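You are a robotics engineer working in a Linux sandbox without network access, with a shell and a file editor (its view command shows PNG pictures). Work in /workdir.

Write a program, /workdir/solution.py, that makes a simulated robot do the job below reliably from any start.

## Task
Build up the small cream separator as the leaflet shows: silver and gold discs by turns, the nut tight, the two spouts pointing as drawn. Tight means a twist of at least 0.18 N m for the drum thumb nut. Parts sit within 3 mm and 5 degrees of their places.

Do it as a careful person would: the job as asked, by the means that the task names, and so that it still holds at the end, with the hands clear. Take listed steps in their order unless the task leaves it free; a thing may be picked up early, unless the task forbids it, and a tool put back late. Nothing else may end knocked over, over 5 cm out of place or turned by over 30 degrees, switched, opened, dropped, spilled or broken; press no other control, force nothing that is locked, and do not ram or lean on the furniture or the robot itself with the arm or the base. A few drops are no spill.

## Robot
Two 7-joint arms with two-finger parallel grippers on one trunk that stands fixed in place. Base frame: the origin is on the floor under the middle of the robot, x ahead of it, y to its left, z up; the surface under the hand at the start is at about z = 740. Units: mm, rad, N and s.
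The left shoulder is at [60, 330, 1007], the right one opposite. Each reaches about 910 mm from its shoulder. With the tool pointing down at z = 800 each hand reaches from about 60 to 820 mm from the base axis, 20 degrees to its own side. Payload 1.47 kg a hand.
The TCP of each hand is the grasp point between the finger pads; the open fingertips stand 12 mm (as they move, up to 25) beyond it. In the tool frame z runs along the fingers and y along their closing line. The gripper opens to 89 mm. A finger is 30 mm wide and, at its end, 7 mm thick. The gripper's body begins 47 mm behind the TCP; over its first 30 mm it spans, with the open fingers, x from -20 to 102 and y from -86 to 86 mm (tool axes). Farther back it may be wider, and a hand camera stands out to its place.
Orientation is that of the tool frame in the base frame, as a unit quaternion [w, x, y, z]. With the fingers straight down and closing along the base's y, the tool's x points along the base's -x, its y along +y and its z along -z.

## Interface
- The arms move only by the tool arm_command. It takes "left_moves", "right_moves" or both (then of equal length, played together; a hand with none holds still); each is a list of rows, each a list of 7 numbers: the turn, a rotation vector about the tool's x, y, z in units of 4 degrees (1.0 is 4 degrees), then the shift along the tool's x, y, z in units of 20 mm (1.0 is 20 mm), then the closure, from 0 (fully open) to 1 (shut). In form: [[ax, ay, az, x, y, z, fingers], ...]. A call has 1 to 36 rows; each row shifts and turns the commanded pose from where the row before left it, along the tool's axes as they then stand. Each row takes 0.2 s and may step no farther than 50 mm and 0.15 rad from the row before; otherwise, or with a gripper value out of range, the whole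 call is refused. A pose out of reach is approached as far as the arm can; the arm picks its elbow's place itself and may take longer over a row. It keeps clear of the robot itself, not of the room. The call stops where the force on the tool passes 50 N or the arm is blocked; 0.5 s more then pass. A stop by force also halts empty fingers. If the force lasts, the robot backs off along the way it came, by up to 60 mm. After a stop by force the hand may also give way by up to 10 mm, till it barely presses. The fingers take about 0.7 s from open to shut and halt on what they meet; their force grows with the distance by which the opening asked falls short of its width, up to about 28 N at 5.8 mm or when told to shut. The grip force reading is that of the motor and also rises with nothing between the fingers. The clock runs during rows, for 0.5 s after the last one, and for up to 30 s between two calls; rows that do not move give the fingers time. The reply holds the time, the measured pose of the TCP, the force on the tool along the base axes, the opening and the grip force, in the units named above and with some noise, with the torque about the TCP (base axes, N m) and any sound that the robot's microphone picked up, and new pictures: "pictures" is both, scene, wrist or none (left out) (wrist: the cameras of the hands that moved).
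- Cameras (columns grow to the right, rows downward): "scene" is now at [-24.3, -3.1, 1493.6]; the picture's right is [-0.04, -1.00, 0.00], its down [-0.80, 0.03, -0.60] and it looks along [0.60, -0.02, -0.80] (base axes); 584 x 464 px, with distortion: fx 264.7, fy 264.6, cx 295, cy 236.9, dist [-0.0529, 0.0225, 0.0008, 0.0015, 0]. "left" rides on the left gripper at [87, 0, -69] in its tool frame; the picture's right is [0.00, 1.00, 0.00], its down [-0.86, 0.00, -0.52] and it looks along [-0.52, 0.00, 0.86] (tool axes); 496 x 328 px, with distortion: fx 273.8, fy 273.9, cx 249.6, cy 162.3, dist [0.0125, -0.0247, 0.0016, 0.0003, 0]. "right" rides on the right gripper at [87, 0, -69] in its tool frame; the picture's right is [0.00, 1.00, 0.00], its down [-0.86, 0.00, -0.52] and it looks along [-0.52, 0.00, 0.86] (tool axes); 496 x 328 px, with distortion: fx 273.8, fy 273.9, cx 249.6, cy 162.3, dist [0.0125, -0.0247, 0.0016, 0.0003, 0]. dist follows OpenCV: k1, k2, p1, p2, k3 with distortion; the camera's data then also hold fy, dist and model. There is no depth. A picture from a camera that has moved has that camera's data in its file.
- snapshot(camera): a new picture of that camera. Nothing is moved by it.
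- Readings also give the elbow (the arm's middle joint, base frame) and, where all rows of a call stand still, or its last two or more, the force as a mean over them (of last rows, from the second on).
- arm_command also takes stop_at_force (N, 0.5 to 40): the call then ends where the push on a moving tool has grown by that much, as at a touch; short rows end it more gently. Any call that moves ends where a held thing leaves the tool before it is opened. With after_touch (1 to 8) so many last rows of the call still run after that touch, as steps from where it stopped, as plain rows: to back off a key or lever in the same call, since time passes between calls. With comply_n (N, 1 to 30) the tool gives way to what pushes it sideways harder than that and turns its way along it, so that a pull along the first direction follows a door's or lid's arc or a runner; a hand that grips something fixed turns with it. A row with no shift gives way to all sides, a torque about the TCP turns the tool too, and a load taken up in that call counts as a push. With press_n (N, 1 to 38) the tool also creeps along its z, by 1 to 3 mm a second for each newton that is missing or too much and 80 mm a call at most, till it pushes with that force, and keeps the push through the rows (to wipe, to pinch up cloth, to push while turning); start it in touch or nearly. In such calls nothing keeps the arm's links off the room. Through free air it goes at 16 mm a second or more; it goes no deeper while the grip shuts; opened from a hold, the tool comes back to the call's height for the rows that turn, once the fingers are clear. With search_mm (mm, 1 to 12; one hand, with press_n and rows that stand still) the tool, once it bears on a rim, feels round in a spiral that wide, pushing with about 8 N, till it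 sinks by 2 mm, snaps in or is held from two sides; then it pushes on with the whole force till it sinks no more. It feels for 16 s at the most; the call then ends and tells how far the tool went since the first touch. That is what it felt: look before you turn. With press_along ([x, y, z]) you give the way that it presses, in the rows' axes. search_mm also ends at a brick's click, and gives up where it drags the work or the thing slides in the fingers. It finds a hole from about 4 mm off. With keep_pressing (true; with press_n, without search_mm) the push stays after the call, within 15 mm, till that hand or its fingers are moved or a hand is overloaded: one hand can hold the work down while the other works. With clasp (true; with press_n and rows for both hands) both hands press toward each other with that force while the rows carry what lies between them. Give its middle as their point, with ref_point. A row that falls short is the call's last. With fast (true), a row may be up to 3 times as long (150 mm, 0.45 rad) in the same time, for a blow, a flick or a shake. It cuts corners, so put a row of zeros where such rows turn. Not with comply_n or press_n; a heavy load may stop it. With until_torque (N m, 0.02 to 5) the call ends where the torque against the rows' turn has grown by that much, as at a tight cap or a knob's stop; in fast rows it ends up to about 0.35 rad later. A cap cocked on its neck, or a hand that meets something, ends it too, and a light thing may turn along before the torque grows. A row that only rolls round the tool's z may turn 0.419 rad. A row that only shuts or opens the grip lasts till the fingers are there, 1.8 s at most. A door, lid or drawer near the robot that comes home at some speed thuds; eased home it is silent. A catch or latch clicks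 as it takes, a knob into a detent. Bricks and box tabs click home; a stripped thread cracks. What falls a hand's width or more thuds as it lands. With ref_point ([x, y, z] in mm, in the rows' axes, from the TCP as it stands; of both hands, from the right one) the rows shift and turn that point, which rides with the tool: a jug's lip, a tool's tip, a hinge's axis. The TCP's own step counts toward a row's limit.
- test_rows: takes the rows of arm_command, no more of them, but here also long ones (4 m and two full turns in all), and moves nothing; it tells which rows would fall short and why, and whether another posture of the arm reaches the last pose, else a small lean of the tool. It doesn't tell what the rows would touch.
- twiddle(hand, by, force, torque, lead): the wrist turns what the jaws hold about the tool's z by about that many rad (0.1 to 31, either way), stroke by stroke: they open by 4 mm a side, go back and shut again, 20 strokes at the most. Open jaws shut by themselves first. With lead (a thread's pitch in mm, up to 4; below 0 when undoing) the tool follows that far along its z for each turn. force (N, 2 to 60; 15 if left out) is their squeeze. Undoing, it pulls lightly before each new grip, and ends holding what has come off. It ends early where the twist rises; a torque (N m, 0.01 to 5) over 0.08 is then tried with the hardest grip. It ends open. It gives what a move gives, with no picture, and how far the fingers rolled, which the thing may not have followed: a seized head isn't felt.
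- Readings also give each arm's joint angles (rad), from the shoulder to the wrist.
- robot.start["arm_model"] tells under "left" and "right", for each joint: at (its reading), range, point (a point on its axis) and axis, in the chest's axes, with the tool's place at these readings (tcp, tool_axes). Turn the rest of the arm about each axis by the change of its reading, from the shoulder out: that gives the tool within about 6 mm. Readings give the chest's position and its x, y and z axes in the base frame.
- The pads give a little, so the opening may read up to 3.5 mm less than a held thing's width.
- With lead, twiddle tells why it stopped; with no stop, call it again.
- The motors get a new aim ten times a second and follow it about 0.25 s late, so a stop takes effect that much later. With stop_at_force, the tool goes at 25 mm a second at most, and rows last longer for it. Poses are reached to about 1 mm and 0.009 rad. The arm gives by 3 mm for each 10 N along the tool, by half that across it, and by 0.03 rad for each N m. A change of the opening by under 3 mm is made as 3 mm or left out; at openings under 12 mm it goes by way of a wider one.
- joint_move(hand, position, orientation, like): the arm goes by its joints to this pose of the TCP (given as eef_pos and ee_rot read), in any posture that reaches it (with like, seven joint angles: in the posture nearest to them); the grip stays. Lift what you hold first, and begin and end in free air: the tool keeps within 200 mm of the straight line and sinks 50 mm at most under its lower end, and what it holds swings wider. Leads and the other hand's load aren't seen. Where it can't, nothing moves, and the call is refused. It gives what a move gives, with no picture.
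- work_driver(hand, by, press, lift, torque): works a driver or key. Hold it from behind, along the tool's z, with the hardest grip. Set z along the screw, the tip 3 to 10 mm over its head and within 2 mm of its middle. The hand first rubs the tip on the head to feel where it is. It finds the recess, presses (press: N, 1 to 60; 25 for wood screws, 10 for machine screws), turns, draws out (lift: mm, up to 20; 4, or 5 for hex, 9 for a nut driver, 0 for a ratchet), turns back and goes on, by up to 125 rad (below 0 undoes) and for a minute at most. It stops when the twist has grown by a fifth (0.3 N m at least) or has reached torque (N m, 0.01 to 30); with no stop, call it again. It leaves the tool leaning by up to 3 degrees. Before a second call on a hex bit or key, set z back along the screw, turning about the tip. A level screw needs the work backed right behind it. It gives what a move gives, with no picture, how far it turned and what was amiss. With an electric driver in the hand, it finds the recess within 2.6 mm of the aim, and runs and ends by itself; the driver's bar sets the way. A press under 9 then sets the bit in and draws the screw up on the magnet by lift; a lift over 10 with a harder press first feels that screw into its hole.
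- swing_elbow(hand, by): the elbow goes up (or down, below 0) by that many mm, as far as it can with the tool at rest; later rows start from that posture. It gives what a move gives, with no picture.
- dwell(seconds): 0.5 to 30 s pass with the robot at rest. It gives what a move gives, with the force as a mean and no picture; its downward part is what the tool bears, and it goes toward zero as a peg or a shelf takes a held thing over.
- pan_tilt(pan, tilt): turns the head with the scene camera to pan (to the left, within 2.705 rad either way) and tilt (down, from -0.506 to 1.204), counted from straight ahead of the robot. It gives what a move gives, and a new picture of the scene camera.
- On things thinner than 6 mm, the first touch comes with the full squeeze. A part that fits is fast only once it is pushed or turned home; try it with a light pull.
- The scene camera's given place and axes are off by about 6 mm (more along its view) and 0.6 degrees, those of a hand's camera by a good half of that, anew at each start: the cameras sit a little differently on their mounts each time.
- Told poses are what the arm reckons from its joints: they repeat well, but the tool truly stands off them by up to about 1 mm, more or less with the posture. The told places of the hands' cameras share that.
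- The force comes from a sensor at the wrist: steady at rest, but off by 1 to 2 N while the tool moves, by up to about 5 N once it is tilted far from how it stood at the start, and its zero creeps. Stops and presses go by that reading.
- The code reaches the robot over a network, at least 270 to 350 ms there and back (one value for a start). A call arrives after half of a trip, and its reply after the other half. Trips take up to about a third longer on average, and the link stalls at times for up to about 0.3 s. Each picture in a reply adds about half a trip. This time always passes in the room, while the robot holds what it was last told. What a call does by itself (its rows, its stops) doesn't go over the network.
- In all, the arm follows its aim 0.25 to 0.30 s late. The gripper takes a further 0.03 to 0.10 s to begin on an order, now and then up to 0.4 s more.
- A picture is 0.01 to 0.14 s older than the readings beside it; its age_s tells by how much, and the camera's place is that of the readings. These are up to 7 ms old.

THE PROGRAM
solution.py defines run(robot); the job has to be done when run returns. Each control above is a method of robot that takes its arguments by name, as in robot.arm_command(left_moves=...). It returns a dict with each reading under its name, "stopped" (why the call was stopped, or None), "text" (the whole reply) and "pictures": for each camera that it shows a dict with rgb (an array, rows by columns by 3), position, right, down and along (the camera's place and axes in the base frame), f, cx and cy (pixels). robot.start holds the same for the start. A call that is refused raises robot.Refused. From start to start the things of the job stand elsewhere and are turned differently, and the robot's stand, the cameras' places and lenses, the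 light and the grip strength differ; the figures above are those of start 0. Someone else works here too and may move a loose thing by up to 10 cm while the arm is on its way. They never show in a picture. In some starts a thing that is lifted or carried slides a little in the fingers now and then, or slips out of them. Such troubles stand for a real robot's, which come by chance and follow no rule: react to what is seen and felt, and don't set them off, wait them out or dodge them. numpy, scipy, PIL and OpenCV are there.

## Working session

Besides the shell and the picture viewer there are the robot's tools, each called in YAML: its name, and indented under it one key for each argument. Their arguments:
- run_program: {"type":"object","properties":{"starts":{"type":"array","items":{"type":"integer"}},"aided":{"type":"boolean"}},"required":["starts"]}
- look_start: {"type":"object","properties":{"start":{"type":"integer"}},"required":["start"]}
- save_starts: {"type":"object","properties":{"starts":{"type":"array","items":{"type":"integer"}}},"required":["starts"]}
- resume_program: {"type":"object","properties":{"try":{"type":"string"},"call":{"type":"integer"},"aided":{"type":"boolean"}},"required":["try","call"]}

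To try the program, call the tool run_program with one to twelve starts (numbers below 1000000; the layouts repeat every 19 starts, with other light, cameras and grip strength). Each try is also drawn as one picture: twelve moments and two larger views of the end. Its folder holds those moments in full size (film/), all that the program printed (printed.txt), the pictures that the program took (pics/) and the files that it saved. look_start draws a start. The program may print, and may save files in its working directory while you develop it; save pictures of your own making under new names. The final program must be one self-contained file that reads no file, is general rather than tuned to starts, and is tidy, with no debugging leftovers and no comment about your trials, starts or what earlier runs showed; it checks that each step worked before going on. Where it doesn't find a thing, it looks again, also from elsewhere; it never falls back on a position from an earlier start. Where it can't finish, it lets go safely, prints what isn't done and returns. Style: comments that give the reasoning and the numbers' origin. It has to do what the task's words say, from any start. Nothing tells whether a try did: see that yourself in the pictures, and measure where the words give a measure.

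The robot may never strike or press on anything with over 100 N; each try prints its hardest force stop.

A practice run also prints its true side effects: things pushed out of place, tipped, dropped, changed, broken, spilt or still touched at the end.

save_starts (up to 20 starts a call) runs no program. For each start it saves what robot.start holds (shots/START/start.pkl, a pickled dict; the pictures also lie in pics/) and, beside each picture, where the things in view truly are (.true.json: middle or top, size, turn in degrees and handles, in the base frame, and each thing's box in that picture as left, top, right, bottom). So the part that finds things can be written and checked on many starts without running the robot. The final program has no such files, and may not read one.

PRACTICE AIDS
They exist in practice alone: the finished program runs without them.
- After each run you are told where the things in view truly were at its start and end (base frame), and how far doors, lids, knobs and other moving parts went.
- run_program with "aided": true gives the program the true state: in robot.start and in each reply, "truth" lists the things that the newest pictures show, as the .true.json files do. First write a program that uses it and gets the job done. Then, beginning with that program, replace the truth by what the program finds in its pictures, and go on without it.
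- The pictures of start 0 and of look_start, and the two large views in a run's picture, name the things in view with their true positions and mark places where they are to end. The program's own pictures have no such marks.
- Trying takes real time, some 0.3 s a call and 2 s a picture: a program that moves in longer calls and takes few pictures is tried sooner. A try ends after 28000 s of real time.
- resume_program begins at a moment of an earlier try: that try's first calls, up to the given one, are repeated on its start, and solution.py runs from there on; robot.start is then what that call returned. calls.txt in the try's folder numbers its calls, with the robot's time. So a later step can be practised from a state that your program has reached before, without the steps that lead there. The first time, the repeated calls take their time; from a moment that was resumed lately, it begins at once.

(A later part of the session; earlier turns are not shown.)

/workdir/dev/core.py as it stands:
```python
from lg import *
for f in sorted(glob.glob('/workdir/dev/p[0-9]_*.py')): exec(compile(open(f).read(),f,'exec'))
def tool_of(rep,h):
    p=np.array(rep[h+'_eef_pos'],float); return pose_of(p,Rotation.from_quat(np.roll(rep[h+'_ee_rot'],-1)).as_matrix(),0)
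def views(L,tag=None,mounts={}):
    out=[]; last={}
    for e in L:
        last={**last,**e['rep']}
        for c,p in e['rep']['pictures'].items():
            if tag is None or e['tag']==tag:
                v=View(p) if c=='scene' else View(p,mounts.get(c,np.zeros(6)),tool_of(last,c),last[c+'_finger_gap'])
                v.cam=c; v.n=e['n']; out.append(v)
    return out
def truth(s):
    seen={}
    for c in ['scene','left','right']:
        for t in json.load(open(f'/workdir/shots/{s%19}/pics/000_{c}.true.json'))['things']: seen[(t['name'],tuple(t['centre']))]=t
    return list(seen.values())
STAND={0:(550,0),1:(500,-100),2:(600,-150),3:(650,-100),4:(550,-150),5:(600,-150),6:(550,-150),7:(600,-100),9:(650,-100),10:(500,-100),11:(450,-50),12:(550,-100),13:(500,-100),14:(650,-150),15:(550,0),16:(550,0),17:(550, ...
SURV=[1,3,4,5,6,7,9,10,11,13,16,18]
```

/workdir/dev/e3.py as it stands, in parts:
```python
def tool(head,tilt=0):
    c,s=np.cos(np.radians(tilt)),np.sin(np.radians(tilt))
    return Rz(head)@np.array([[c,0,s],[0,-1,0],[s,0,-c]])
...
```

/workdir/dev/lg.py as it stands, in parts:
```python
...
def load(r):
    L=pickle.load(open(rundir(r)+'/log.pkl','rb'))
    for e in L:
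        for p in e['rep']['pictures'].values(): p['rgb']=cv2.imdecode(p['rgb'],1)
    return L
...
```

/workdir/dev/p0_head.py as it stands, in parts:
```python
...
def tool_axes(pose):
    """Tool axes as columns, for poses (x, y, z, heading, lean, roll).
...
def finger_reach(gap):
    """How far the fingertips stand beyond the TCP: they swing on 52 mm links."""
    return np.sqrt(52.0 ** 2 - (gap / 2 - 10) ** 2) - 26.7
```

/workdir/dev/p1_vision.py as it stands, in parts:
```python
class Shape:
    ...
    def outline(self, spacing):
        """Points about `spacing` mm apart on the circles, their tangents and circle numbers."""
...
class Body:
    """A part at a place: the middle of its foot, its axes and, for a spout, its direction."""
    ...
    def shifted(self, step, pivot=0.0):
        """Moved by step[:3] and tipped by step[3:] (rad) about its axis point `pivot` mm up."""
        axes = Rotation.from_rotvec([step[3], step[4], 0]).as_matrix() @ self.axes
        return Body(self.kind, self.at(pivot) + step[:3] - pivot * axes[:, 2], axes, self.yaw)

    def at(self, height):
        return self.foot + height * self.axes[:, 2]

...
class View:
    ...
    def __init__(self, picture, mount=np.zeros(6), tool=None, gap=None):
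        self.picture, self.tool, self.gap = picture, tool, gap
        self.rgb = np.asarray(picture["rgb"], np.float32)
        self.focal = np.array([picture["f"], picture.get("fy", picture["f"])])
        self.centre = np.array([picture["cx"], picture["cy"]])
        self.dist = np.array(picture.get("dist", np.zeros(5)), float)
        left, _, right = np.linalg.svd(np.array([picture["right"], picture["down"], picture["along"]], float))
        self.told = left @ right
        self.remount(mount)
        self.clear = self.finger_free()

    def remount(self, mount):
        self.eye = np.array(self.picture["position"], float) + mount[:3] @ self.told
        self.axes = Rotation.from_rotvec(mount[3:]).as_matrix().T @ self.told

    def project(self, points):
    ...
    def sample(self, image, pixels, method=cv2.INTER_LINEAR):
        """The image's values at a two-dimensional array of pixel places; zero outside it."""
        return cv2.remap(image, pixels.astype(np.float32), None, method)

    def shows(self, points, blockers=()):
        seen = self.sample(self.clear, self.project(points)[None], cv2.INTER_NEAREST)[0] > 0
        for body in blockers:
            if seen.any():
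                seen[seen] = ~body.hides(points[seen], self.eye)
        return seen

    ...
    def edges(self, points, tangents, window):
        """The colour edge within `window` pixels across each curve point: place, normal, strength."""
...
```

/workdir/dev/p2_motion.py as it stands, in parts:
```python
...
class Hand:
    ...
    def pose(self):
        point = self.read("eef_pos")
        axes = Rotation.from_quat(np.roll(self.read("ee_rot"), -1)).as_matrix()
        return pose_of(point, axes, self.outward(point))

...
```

View /workdir/tmp/a.png

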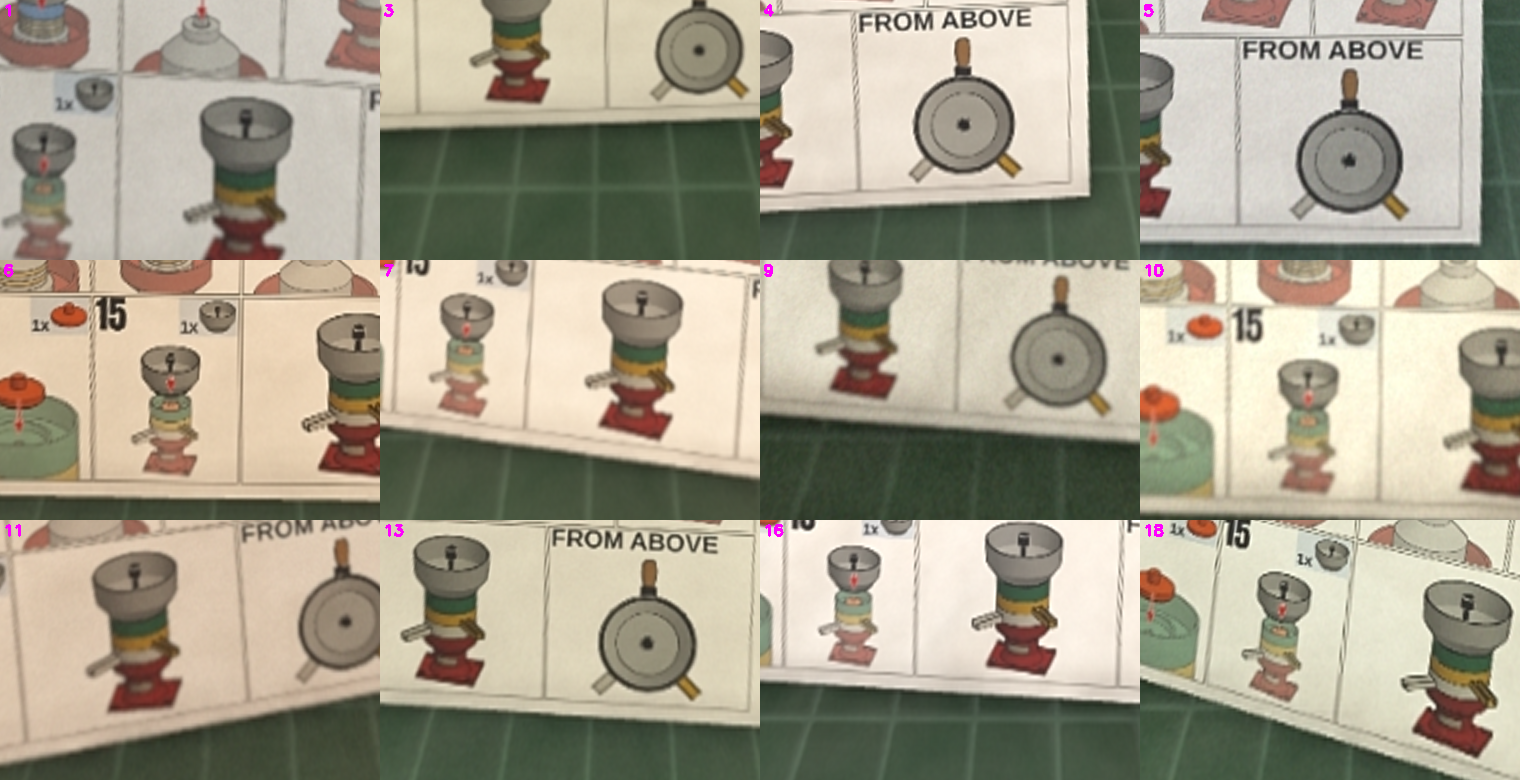

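```bash
cd /workdir/dev; cat >> p1_vision.py <<'E'

    def grain(self):
        """Per pixel, the direction of the colour edge as a doubled-angle vector of length 0 to 1."""
        if self.edge_field is None:
            self.edge_field = edge_field(self.rgb)
        return self.edge_field

    def scale(self, point):
        """Millimetres per pixel at this point."""
        return np.linalg.norm(point - self.eye) / self.focal[0]


def edge_field(rgb):
    """Doubling the angle makes light-to-dark and dark-to-light edges alike; 4 levels a pixel count half."""
    smooth = cv2.GaussianBlur(rgb, (0, 0), 0.8)
    across, down = cv2.Sobel(smooth, -1, 1, 0, scale=1 / 8), cv2.Sobel(smooth, -1, 0, 1, scale=1 / 8)
    xx, yy, xy = (across * across).sum(2), (down * down).sum(2), (across * down).sum(2)
    size = np.sqrt(xx + yy)
    return np.dstack([xx - yy, 2 * xy]) / ((size + 4.0) * (size + 1e-3))[..., None]


def solve(misses, values, spread, scale):
    """Two rounds of robust Gauss-Newton; `spread` is how far each value is expected to be from zero."""
    for _ in range(2):
        miss = misses(values)
        slopes = np.stack([misses(values + 1e-3 * probe) - miss for probe in np.diag(spread)], 1) * 1e3
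        weights = 1 / (1 + (miss / scale) ** 2)
        normal = slopes.T @ (slopes * weights[:, None]) + np.eye(len(values))
        values = values - spread * np.linalg.solve(normal, slopes.T @ (miss * weights) + values / spread)
    return values


def visible_outline(view, body, blockers=()):
    """The outline points that this view shows (own axes), their tangents, circles and share of the whole."""
    points, tangents, numbers = body.shape.outline(3 * view.scale(body.at(body.shape.height)))
    seen = view.shows(body.world(points), [body, *blockers])
    return points[seen], tangents[seen], numbers[seen], seen.mean()


def scan(view, body, shifts, blockers=()):
    """The body, moved by that one of these shifts which lays its outline best on the picture's edges."""
    points, tangents, _, _ = visible_outline(view, body, blockers)
    if len(points) < 12:
        return body
    world = body.world(points)
    normals = view.normals(world, tangents @ body.axes.T)
    doubled = np.c_[normals[:, 0] ** 2 - normals[:, 1] ** 2, 2 * normals[:, 0] * normals[:, 1]]
    merit = (view.sample(view.grain(), view.project(world + shifts[:, None])) * doubled).sum(2).mean(1)
    return body.shifted(np.r_[shifts[merit.argmax()], 0, 0])


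def grid(reach, step):
    """Level shifts within `reach` mm."""
    line = np.arange(-np.ceil(reach / step), np.ceil(reach / step) + 1) * step
    shifts = np.stack(np.meshgrid(line, line, [0.0]), -1).reshape(-1, 3)
    return shifts[np.linalg.norm(shifts, axis=1) <= reach + step / 2]


def match(view, body, blockers=()):
    """The share of the visible outline that has an edge on it, each circle counted alike; 0 if unseen."""
    points, tangents, numbers, share = visible_outline(view, body, blockers)
    if share < 0.2:
        return 0.0
    world = body.world(points)
    found, normals, strength = view.edges(world, tangents @ body.axes.T, 1.5)
    hit = (strength > 4) & (abs(((found - view.project(world)) * normals).sum(1)) < 0.8)
    counts = np.bincount(numbers)
    weights = np.minimum(counts, 12)
    return float((np.bincount(numbers, hit) / np.maximum(counts, 1) * weights).sum() / weights.sum())


def fit(view, body, spread, blockers=(), windows=(2.5, 1.5, 1.2), pivot=0.0):
    """Refine a body's place on the picture's edges. `spread`: expected error in x, y, z (mm) and tip (rad)."""
    step = np.zeros(5)
    for window in windows:
        now = body.shifted(step, pivot)
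        points, tangents, _, _ = visible_outline(view, now, blockers)
        if len(points) < 12:
            break
        found, normals, strength = view.edges(now.world(points), tangents @ now.axes.T, window)
        weights = strength / (strength + 6)

        def misses(trial):
            return ((view.project(body.shifted(trial, pivot).world(points)) - found) * normals).sum(1) * weights

        step = solve(misses, step, np.array(spread, float), window / 4)
    return body.shifted(step, pivot)


def calibrate(views, stand):
    """The camera's true seat on the hand, and the stand's place, from several views of the stand.

    The seat is off by some 4 mm and 0.4 degrees. Each view may also be off by
    0.3 mm of its own, because the tool stands a little off its told pose.
    """
    guesses = [fit(view, scan(view, stand, grid(14, 1.0)), [9, 9, 5, 1e-4, 1e-4], windows=(4, 3, 2, 1.5))
               for view in views]
    spread = np.r_[[4.0] * 3, [0.007] * 3, 30, 30, 1.0, [0.3] * 3 * len(views)]
    values = np.zeros(len(spread))

    def placed(trial):
        for view in views:
            view.remount(trial[:6])
        return [stand.shifted(np.r_[trial[6:9] + own, 0, 0]) for own in trial[9:].reshape(-1, 3)]

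    for scale in (5.0, 1.0, 0.4, 0.4):
        sights = []
        for view, guess in zip(views, guesses):
            points, tangents, _, _ = visible_outline(view, guess)
            found, normals, strength = view.edges(guess.world(points), tangents, 1.5)
            sights.append((points, found, normals * (strength / (strength + 6))[:, None]))

        def misses(trial):
            return np.concatenate([((view.project(body.world(points)) - found) * normals).sum(1)
                                   for view, body, (points, found, normals) in zip(views, placed(trial), sights)])

        values = solve(misses, values, spread, scale)
        guesses = placed(values)
    quality = min(match(view, guess) for view, guess in zip(views, guesses))
    return values[:6], stand.shifted(np.r_[values[6:9], 0, 0]), quality, values[9:]
E
sed -i 's/        self.clear = self.finger_free()/        self.clear, self.edge_field = self.finger_free(), None/' p1_vision.py
cat > cal1.py <<'E'
from core import *
import time
res={}
def finger_lines(gap,P):
    tip=finger_reach(gap); out=[]
    for s in (-1,1):
        t=np.linspace(0,1,14)[:,None]
        out.append((np.array([-15,s*gap/2,tip-6])*(1-t)+t*np.array([-15,s*gap/2,tip-24]),np.array([0,0,1.])))
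        out.append((np.array([-10,s*gap/2,tip])*(1-t)+t*np.array([10,s*gap/2,tip]),np.array([1.,0,0])))
        out.append((np.array([15,s*(gap/2+7),tip-4])*(1-t)+t*np.array([15,s*(gap/2+7),tip-9]),np.array([0,0,1.])))
    return out
for s in SURV:
    L=load(f'7:{s}')
    for h in ('left','right'):
        V=[v for v in views(L,'cal') if v.cam==h]; t=time.time()
        m,st,q,own=calibrate(V,Body('stand',[STAND[s][0]+3,STAND[s][1]-2,740]))
        res[s,h]=m
        o=[]
        for v in V[:]:
            A=tool_axes(v.tool); oo=[]
            for pts,tan in finger_lines(v.gap,0):
                w=pts@A.T+v.tool[:3]; f,n,g=v.edges(w,np.tile(A@tan,(len(w),1)),4); oo.append(np.median(((f-v.project(w))*n).sum(1)))
            o.append(oo)
        print(s,h[0],len(V),m[:3],np.degrees(m[3:]),st.foot-[*STAND[s],740],round(q,2),'own',round(abs(own).max(),2),'fing',np.median(o,0))
pickle.dump(res,open('mounts.pkl','wb'))
E
time python3 cal1.py
```

```text
1 l 7 [0.8  1.37 3.8 ] [-0.08  0.16 -0.12] [-0.68  0.01 -0.03] 0.79 own 0.2 fing [-1.3   0.65 -0.45 -0.78 -2.54 -1.48]
1 r 7 [ 0.97 -6.44  4.45] [-1.3   0.45  0.38] [ 0.41  0.29 -1.64] 0.48 own 0.73 fing [ 0.18  1.32  0.25  0.45  1.45 -1.65]
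3 l 7 [-0.96  7.14  0.14] [ 1.34  0.43 -0.18] [ 2.21  0.68 -1.41] 0.38 own 0.94 fing [-3.23 -2.25 -0.22  2.44  3.29  0.4 ]
3 r 7 [-1.69  0.34  1.89] [-0.25  0.39  0.31] [ 0.11 -1.49 -0.99] 0.8 own 0.21 fing [-1.34 -0.16 -0.34 -1.54 -1.48 -1.77]
4 l 7 [ 5.71 -0.03  3.53] [-0.44 -0.9  -0.16] [-0.76  1.01 -0.62] 0.53 own 1.4 fing [-1.51  1.01 -0.05 -1.41 -1.09 -0.69]
4 r 7 [2.92 3.13 0.48] [-0.75  0.16  0.15] [ 0.7   0.38 -0.63] 0.81 own 0.17 fing [ 1.15  0.69  2.26  0.11  1.21 -0.86]
5 l 7 [-0.35  6.98 -0.86] [ 0.89 -0.24  0.08] [-0.49 -1.65  1.71] 0.41 own 1.94 fing [-0.45 -0.12  0.26 -2.73  0.17 -0.61]
5 r 7 [2.13 1.58 0.32] [ 0.17  0.04 -0.08] [-1.51  0.4   0.06] 0.83 own 0.7 fing [ 0.49  2.05  1.46  1.16 -0.62  0.69]
6 l 7 [-0.38  1.24 -3.05] [-0.04 -0.11 -0.06] [-0.86  0.98  0.74] 0.64 own 0.24 fing [-0.11 -0.03 -0.98 -0.35  0.19  0.66]
6 r 7 [-3.18 -1.44 -0.55] [-0.33  0.08  0.13] [ 0.15  0.37 -0.3 ] 0.82 own 0.68 fing [ 1.89  2.    2.78  0.91 -0.06 -0.21]
7 l 7 [-0.45 -0.26 -1.32] [-0.16  0.1   0.07] [0.05 0.18 0.01] 0.79 own 0.23 fing [ 1.16  1.73  1.8   0.66 -0.81 -0.15]
7 r 7 [1.52 2.3  2.41] [-0.21  0.12 -0.04] [ 0.68 -0.72 -1.  ] 0.8 own 0.28 fing [-0.76 -0.83  0.2  -0.74 -1.07 -1.33]
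9 l 7 [ 3.28 -1.2  -1.53] [-0.47  0.05 -0.06] [-0.78  1.73  2.38] 0.36 own 1.03 fing [ 0.1  -0.12 -1.64 -0.19  0.16  2.04]
9 r 7 [-0.62  2.9   2.88] [-0.35 -0.16 -0.18] [-0.34 -0.84 -0.82] 0.76 own 0.23 fing [-0.57  0.24  0.54 -1.14 -1.68 -1.2 ]
10 l 7 [ 0.43 -3.57 -1.56] [-0.23  0.08  0.03] [-0.06 -0.52  0.28] 0.76 own 0.16 fing [ 0.32  1.05  0.83 -0.76 -1.58 -1.45]
10 r 7 [ 1.08  5.74 -1.9 ] [0.48 0.24 0.08] [0.63 0.3  0.53] 0.4 own 0.55 fing [ 1.13  1.27  1.51  1.33 -0.29  0.26]
11 l 7 [ 1.19  1.38 -1.02] [ 0.01 -0.14  0.03] [-1.13 -0.12  0.39] 0.57 own 0.32 fing [-0.49  0.36  0.15  0.29  0.17 -0.49]
11 r 7 [ 0.95 -0.68  4.29] [-0.22  0.17  0.2 ] [-0.27  0.47 -0.74] 0.77 own 0.6 fing [ 1.32  0.76  1.55  0.47  0.45 -0.15]
13 l 7 [0.96 3.13 3.81] [ 0.06  0.14 -0.21] [0.23 1.84 0.05] 0.62 own 0.63 fing [-2.17  2.41 -1.05 -1.33 -0.05 -1.6 ]
13 r 7 [ 0.43 -0.57  0.88] [-0.    0.07 -0.14] [ 2.5   1.17 -1.63] 0.43 own 1.45 fing [ 2.42 -1.42  1.47  0.48  0.13  0.09]
16 l 7 [ 1.18 -1.34 -2.84] [-0.3  -0.47  0.12] [ 1.86 -1.8   1.24] 0.51 own 1.33 fing [-1.13  0.1  -0.57 -0.92  1.   -1.01]
16 r 7 [ 0.68 -4.42  4.25] [-0.86 -0.2  -0.31] [-0.99  0.36 -1.64] 0.43 own 0.86 fing [ 1.39  0.85  2.28 -0.49  1.28 -1.75]
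18 l 7 [ 0.24 -2.3   3.3 ] [-0.19  0.18  0.04] [ 0.63 -1.07  0.2 ] 0.8 own 0.31 fing [ 0.8   0.61  2.31 -1.58 -1.79 -1.99]
18 r 7 [0.54 1.57 2.12] [0.16 0.09 0.03] [-0.66 -0.32 -0.49] 0.77 own 0.24 fing [-0.71  0.77 -0.06  0.18 -1.46 -0.4 ]
real	0m24.217s
user	0m23.995s
sys	0m0.428s
```

```bash
cd /workdir; ls; ls dev; cat dev/p0_head.py; cat dev/p1_vision.py
```

```text
dev
pics
runs
shots
solution.py
start0
tmp
cal1.py
core.py
e1.py
e2.py
e3.py
e4.py
fit.py
g1.py
g2.pkl
g2.py
g3.py
geo.py
hook.py
kin.py
leaf.py
leaf2.py
leaf3.py
lg.py
lib0.py
mounts.pkl
p0_head.py
p1_vision.py
p2_motion.py
sheet.py
import cv2
import numpy as np
from scipy import ndimage
from scipy.spatial.transform import Rotation

TABLE = 740.0
UP = np.array([0.0, 0.0, 1.0])


class Trouble(Exception):
    """A step did not work."""


def wrap(angle, period=360.0):
    return (angle + period / 2) % period - period / 2


def toward(angle):
    """The level unit vector at this compass angle (degrees from +x to +y)."""
    angle = np.radians(angle)
    return np.stack([np.cos(angle), np.sin(angle), 0 * angle], -1)


def bearing(vector):
    return np.degrees(np.arctan2(vector[..., 1], vector[..., 0]))


def unit(vector):
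    return vector / np.maximum(np.linalg.norm(vector, axis=-1, keepdims=True), 1e-9)


def tool_axes(pose):
    """Tool axes as columns, for poses (x, y, z, heading, lean, roll).

    At zero angles the fingers point down and the camera side faces +x. A lean
    swings the fingers toward the camera side, about their closing line, so the
    pads stay upright; the heading then turns all of it about the vertical.
    """
    angles = np.asarray(pose, float)[..., 3:] * [1, -1, 1]
    return Rotation.from_euler("ZYX", angles, degrees=True).as_matrix() * [1, -1, -1]


def pose_of(point, axes, near):
    """The pose with these tool axes, its heading within half a turn of `near`."""
    heading, lean, roll = Rotation.from_matrix(axes * [1, -1, -1]).as_euler("ZYX", degrees=True)
    return np.r_[point, near + wrap(heading - near), -lean, roll]


def raised(pose, by):
    return pose + [0, 0, by, 0, 0, 0]


def finger_reach(gap):
    """How far the fingertips stand beyond the TCP: they swing on 52 mm links."""
    return np.sqrt(52.0 ** 2 - (gap / 2 - 10) ** 2) - 26.7


class Shape:
    """A turned part: its section, and the circles where it shows a crisp edge.

    Both are in (radius, height over the foot), measured in close pictures.
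    """

    CELL = 0.5

    def __init__(self, sections, circles):
        corners = np.concatenate(sections)
        self.radius, self.height = corners.max(0)
        self.circles = np.array(circles, float)
        self.solid = np.zeros((int(self.height / self.CELL) + 3, int(self.radius / self.CELL) + 3), np.uint8)
        for section in sections:
            cv2.fillPoly(self.solid, [np.round(np.array(section) / self.CELL).astype(np.int32)], 1)

    def contains(self, local):
        row = np.round(local[..., 2] / self.CELL).astype(int)
        column = np.round(np.hypot(local[..., 0], local[..., 1]) / self.CELL).astype(int)
        rows, columns = self.solid.shape
        return (row >= 0) & (self.solid[np.clip(row, 0, rows - 1), np.minimum(column, columns - 1)] > 0)

    def outline(self, spacing):
        """Points about `spacing` mm apart on the circles, their tangents and circle numbers."""
        points, tangents, numbers = [], [], []
        for number, (radius, height) in enumerate(self.circles):
            count = int(np.clip(2 * np.pi * radius / spacing, 16, 120))
            angles = (np.arange(count) + 0.5) * 360.0 / count
            points.append(radius * toward(angles) + height * UP)
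            tangents.append(toward(angles + 90))
            numbers.append(np.full(count, number))
        return np.concatenate(points), np.concatenate(tangents), np.concatenate(numbers)


def ring(inner, outer, low, high):
    return [(inner, low), (outer, low), (outer, high), (inner, high)]


SPOUT = Shape([ring(53.7, 56.8, 6, 38.2), ring(38, 53.5, 0, 9), ring(37.6, 40.7, 0, 20.3)],
              [(56.8, 38.2), (53.6, 38.2), (40.7, 20.3), (37.6, 20.3)])
DISC = Shape([[(7.7, 15), (12.5, 15), (27, 0), (28.1, 0), (28.1, 1.4), (13.1, 16.6), (7.7, 16.6)]],
             [(28.1, 1.4), (13.1, 16.6), (7.7, 16.6)])
SHAPES = {
    "stand": Shape([ring(53.9, 57.8, 88, 112),
                    [(0, 0), (44, 0), (36, 25), (36, 60), (57.8, 78), (57.8, 88), (0, 88)],
                    ring(0, 15.4, 88, 93), ring(0, 4.5, 93, 104)],
                   [(57.8, 112), (53.9, 112), (15.4, 93)]),
    "base": Shape([[(0, 0), (34, 0), (34, 7), (24.1, 7), (13.2, 17.5), (13.2, 19), (7, 19), (7, 67),
                    (6, 68), (6, 77.5), (5.4, 78.2), (0, 78.2)]],
                  [(34, 7), (24.1, 7.3), (13.2, 19), (5.4, 78.2)]),
    "silver": DISC,
    "gold": DISC,
    "top": Shape([[(7.7, 15), (12.5, 15), (27.5, 0), (28.7, 0), (28.7, 1.2), (13, 16), (11.3, 16),
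                   (11.3, 26.8), (7.7, 26.8)]],
                 [(28.7, 1.2), (11.3, 26.8), (7.7, 26.8)]),
    "hood": Shape([[(31, 0), (34, 0), (34, 31.5), (16, 49.5), (16, 60), (7.5, 60), (7.5, 50), (31, 30)]],
                  [(34, 31.5), (16, 60), (7.5, 60)]),
    "nut": Shape([ring(6.3, 13.3, 0, 12.9)], [(13.3, 12.9), (6.3, 12.9)]),
    "milk": SPOUT,
    "cream": SPOUT,
    "chamber": Shape([ring(53.7, 56.8, 6, 45), ring(4.8, 53.5, 0, 10), ring(26.5, 29.7, 10, 17.5)],
                     [(56.8, 45), (53.7, 45), (29.7, 17.5), (26.5, 17.5)]),
    "float": Shape([ring(0, 25, 0, 10), ring(0, 7, 10, 24)], [(24.9, 10), (6.9, 23.8)]),
    "tank": Shape([[(0, 0), (53.5, 0), (57, 6), (82.5, 40), (82.5, 96), (79.8, 96), (79.8, 41), (54, 10), (0, 10)],
                   ring(0, 5.5, 10, 88), ring(0, 11.9, 88, 107.5)],
                  [(82.4, 96), (79.8, 96), (11.9, 107.5)]),
}


class Body:
    """A part at a place: the middle of its foot, its axes and, for a spout, its direction."""

    def __init__(self, kind, foot, axes=np.eye(3), yaw=None):
        self.kind, self.shape = kind, SHAPES[kind]
        self.foot, self.axes, self.yaw = np.array(foot, float), axes, yaw

    def shifted(self, step, pivot=0.0):
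        """Moved by step[:3] and tipped by step[3:] (rad) about its axis point `pivot` mm up."""
        axes = Rotation.from_rotvec([step[3], step[4], 0]).as_matrix() @ self.axes
        return Body(self.kind, self.at(pivot) + step[:3] - pivot * axes[:, 2], axes, self.yaw)

    def at(self, height):
        return self.foot + height * self.axes[:, 2]

    def world(self, local):
        return local @ self.axes.T + self.foot

    def tip_angle(self):
        return np.degrees(np.arccos(np.clip(self.axes[2, 2], -1, 1)))

    def hides(self, points, eye):
        """Which points lie behind this part. The first 2 mm are spared for its own edges."""
        steps = np.arange(2.0, 2 * self.shape.radius + self.shape.height, 1.0)
        local, way = (points - self.foot) @ self.axes, unit(eye - points) @ self.axes
        return self.shape.contains(local[:, None] + way[:, None] * steps[:, None]).any(1)


class View:
    """A picture with its camera. `mount` corrects the told camera: shift and turn in its own axes."""

    def __init__(self, picture, mount=np.zeros(6), tool=None, gap=None):
        self.picture, self.tool, self.gap = picture, tool, gap
        self.rgb = np.asarray(picture["rgb"], np.float32)
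        self.focal = np.array([picture["f"], picture.get("fy", picture["f"])])
        self.centre = np.array([picture["cx"], picture["cy"]])
        self.dist = np.array(picture.get("dist", np.zeros(5)), float)
        left, _, right = np.linalg.svd(np.array([picture["right"], picture["down"], picture["along"]], float))
        self.told = left @ right
        self.remount(mount)
        self.clear, self.edge_field = self.finger_free(), None

    def remount(self, mount):
        self.eye = np.array(self.picture["position"], float) + mount[:3] @ self.told
        self.axes = Rotation.from_rotvec(mount[3:]).as_matrix().T @ self.told

    def project(self, points):
        local = (points - self.eye) @ self.axes.T
        flat = np.clip(local[..., :2] / np.maximum(local[..., 2:], 1.0), -1.6, 1.6)
        x, y = flat[..., 0], flat[..., 1]
        k1, k2, p1, p2, k3 = self.dist
        r2 = x * x + y * y
        gain = 1 + r2 * (k1 + r2 * (k2 + r2 * k3))
        bent = np.stack([x * gain + 2 * p1 * x * y + p2 * (r2 + 2 * x * x),
                         y * gain + p1 * (r2 + 2 * y * y) + 2 * p2 * x * y], -1)
        return bent * self.focal + self.centre

    def on_level(self, pixels, height):
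        """Where the rays through these pixels meet the level plane at this height."""
        flat = ((np.asarray(pixels, float) - self.centre) / self.focal).reshape(-1, 1, 2)
        flat = cv2.undistortPoints(flat, np.eye(3), self.dist).reshape(-1, 2)
        rays = np.c_[flat, np.ones(len(flat))] @ self.axes
        return self.eye + rays * ((height - self.eye[2]) / np.minimum(rays[:, 2], -1e-3))[:, None]

    def finger_free(self):
        """The pixels that neither the picture's border nor the hand's own fingers spoil."""
        clear = np.zeros(self.rgb.shape[:2], np.uint8)
        clear[3:-3, 3:-3] = 1
        if self.tool is not None:
            tip, axes = finger_reach(self.gap), tool_axes(self.tool)
            # Pad, back plate and link, each as (half width, inner y, outer y, from z, to z) and 1 mm oversize.
            for wide, inner, outer, low, high in ((16, -1, 8, 1, -40), (11, 0, 14, -9, -40), (16, -2, 20, -36, -62)):
                for side in (-1, 1):
                    box = np.array([(x, side * (self.gap / 2 + y), tip + z)
                                    for x in (-wide, wide) for y in (inner, outer) for z in (low, high)])
                    corners = np.round(self.project(box @ axes.T + self.tool[:3])).astype(np.int32)
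                    cv2.fillConvexPoly(clear, cv2.convexHull(corners), 0)
        return clear

    def sample(self, image, pixels, method=cv2.INTER_LINEAR):
        """The image's values at a two-dimensional array of pixel places; zero outside it."""
        return cv2.remap(image, pixels.astype(np.float32), None, method)

    def shows(self, points, blockers=()):
        seen = self.sample(self.clear, self.project(points)[None], cv2.INTER_NEAREST)[0] > 0
        for body in blockers:
            if seen.any():
                seen[seen] = ~body.hides(points[seen], self.eye)
        return seen

    def normals(self, points, tangents):
        along = unit(self.project(points + 0.1 * tangents) - self.project(points))
        return np.stack([along[..., 1], -along[..., 0]], -1)

    def edges(self, points, tangents, window):
        """The colour edge within `window` pixels across each curve point: place, normal, strength."""
        pixels, normals = self.project(points), self.normals(points, tangents)
        offsets = np.arange(-window - 1.5, window + 1.51, 0.25)
        strip = self.sample(self.rgb, pixels[:, None] + normals[:, None] * offsets[:, None], cv2.INTER_CUBIC)
        slope = 4 * np.linalg.norm(ndimage.gaussian_filter1d(strip, 2, axis=1, order=1, mode="nearest"), axis=2)
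        before, here, after = slope[:, :-2], slope[:, 1:-1], slope[:, 2:]
        # A near weak edge beats a far strong one, as most parts have edges a few pixels apart.
        merit = np.where((here > before) & (here >= after) & (abs(offsets[1:-1]) <= window),
                         np.sqrt(here) * np.exp(-(offsets[1:-1] / window) ** 2), 0)
        pick = np.arange(len(points)), merit.argmax(1)
        bend = np.minimum(before[pick] - 2 * here[pick] + after[pick], -1e-6)
        offset = offsets[1:-1][pick[1]] + 0.125 * np.clip((before[pick] - after[pick]) / bend, -2, 2)
        return pixels + normals * offset[:, None], normals, np.where(merit[pick] > 0, here[pick], 0)

    def grain(self):
        """Per pixel, the direction of the colour edge as a doubled-angle vector of length 0 to 1."""
        if self.edge_field is None:
            self.edge_field = edge_field(self.rgb)
        return self.edge_field

    def scale(self, point):
        """Millimetres per pixel at this point."""
        return np.linalg.norm(point - self.eye) / self.focal[0]


def edge_field(rgb):
    """Doubling the angle makes light-to-dark and dark-to-light edges alike; 4 levels a pixel count half."""
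    smooth = cv2.GaussianBlur(rgb, (0, 0), 0.8)
    across, down = cv2.Sobel(smooth, -1, 1, 0, scale=1 / 8), cv2.Sobel(smooth, -1, 0, 1, scale=1 / 8)
    xx, yy, xy = (across * across).sum(2), (down * down).sum(2), (across * down).sum(2)
    size = np.sqrt(xx + yy)
    return np.dstack([xx - yy, 2 * xy]) / ((size + 4.0) * (size + 1e-3))[..., None]


def solve(misses, values, spread, scale):
    """Two rounds of robust Gauss-Newton; `spread` is how far each value is expected to be from zero."""
    for _ in range(2):
        miss = misses(values)
        slopes = np.stack([misses(values + 1e-3 * probe) - miss for probe in np.diag(spread)], 1) * 1e3
        weights = 1 / (1 + (miss / scale) ** 2)
        normal = slopes.T @ (slopes * weights[:, None]) + np.eye(len(values))
        values = values - spread * np.linalg.solve(normal, slopes.T @ (miss * weights) + values / spread)
    return values


def visible_outline(view, body, blockers=()):
    """The outline points that this view shows (own axes), their tangents, circles and share of the whole."""
    points, tangents, numbers = body.shape.outline(3 * view.scale(body.at(body.shape.height)))
    seen = view.shows(body.world(points), [body, *blockers])
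    return points[seen], tangents[seen], numbers[seen], seen.mean()


def scan(view, body, shifts, blockers=()):
    """The body, moved by that one of these shifts which lays its outline best on the picture's edges."""
    points, tangents, _, _ = visible_outline(view, body, blockers)
    if len(points) < 12:
        return body
    world = body.world(points)
    normals = view.normals(world, tangents @ body.axes.T)
    doubled = np.c_[normals[:, 0] ** 2 - normals[:, 1] ** 2, 2 * normals[:, 0] * normals[:, 1]]
    merit = (view.sample(view.grain(), view.project(world + shifts[:, None])) * doubled).sum(2).mean(1)
    return body.shifted(np.r_[shifts[merit.argmax()], 0, 0])


def grid(reach, step):
    """Level shifts within `reach` mm."""
    line = np.arange(-np.ceil(reach / step), np.ceil(reach / step) + 1) * step
    shifts = np.stack(np.meshgrid(line, line, [0.0]), -1).reshape(-1, 3)
    return shifts[np.linalg.norm(shifts, axis=1) <= reach + step / 2]


def match(view, body, blockers=()):
    """The share of the visible outline that has an edge on it, each circle counted alike; 0 if unseen."""
    points, tangents, numbers, share = visible_outline(view, body, blockers)
    if share < 0.2:
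        return 0.0
    world = body.world(points)
    found, normals, strength = view.edges(world, tangents @ body.axes.T, 1.5)
    hit = (strength > 4) & (abs(((found - view.project(world)) * normals).sum(1)) < 0.8)
    counts = np.bincount(numbers)
    weights = np.minimum(counts, 12)
    return float((np.bincount(numbers, hit) / np.maximum(counts, 1) * weights).sum() / weights.sum())


def fit(view, body, spread, blockers=(), windows=(2.5, 1.5, 1.2), pivot=0.0):
    """Refine a body's place on the picture's edges. `spread`: expected error in x, y, z (mm) and tip (rad)."""
    step = np.zeros(5)
    for window in windows:
        now = body.shifted(step, pivot)
        points, tangents, _, _ = visible_outline(view, now, blockers)
        if len(points) < 12:
            break
        found, normals, strength = view.edges(now.world(points), tangents @ now.axes.T, window)
        weights = strength / (strength + 6)

        def misses(trial):
            return ((view.project(body.shifted(trial, pivot).world(points)) - found) * normals).sum(1) * weights

        step = solve(misses, step, np.array(spread, float), window / 4)
    return body.shifted(step, pivot)


def calibrate(views, stand):
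    """The camera's true seat on the hand, and the stand's place, from several views of the stand.

    The seat is off by some 4 mm and 0.4 degrees. Each view may also be off by
    0.3 mm of its own, because the tool stands a little off its told pose.
    """
    guesses = [fit(view, scan(view, stand, grid(14, 1.0)), [9, 9, 5, 1e-4, 1e-4], windows=(4, 3, 2, 1.5))
               for view in views]
    spread = np.r_[[4.0] * 3, [0.007] * 3, 30, 30, 1.0, [0.3] * 3 * len(views)]
    values = np.zeros(len(spread))

    def placed(trial):
        for view in views:
            view.remount(trial[:6])
        return [stand.shifted(np.r_[trial[6:9] + own, 0, 0]) for own in trial[9:].reshape(-1, 3)]

    for scale in (5.0, 1.0, 0.4, 0.4):
        sights = []
        for view, guess in zip(views, guesses):
            points, tangents, _, _ = visible_outline(view, guess)
            found, normals, strength = view.edges(guess.world(points), tangents, 1.5)
            sights.append((points, found, normals * (strength / (strength + 6))[:, None]))

        def misses(trial):
            return np.concatenate([((view.project(body.world(points)) - found) * normals).sum(1)
                                   for view, body, (points, found, normals) in zip(views, placed(trial), sights)])

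        values = solve(misses, values, spread, scale)
        guesses = placed(values)
    quality = min(match(view, guess) for view, guess in zip(views, guesses))
    return values[:6], stand.shifted(np.r_[values[6:9], 0, 0]), quality, values[9:]
```

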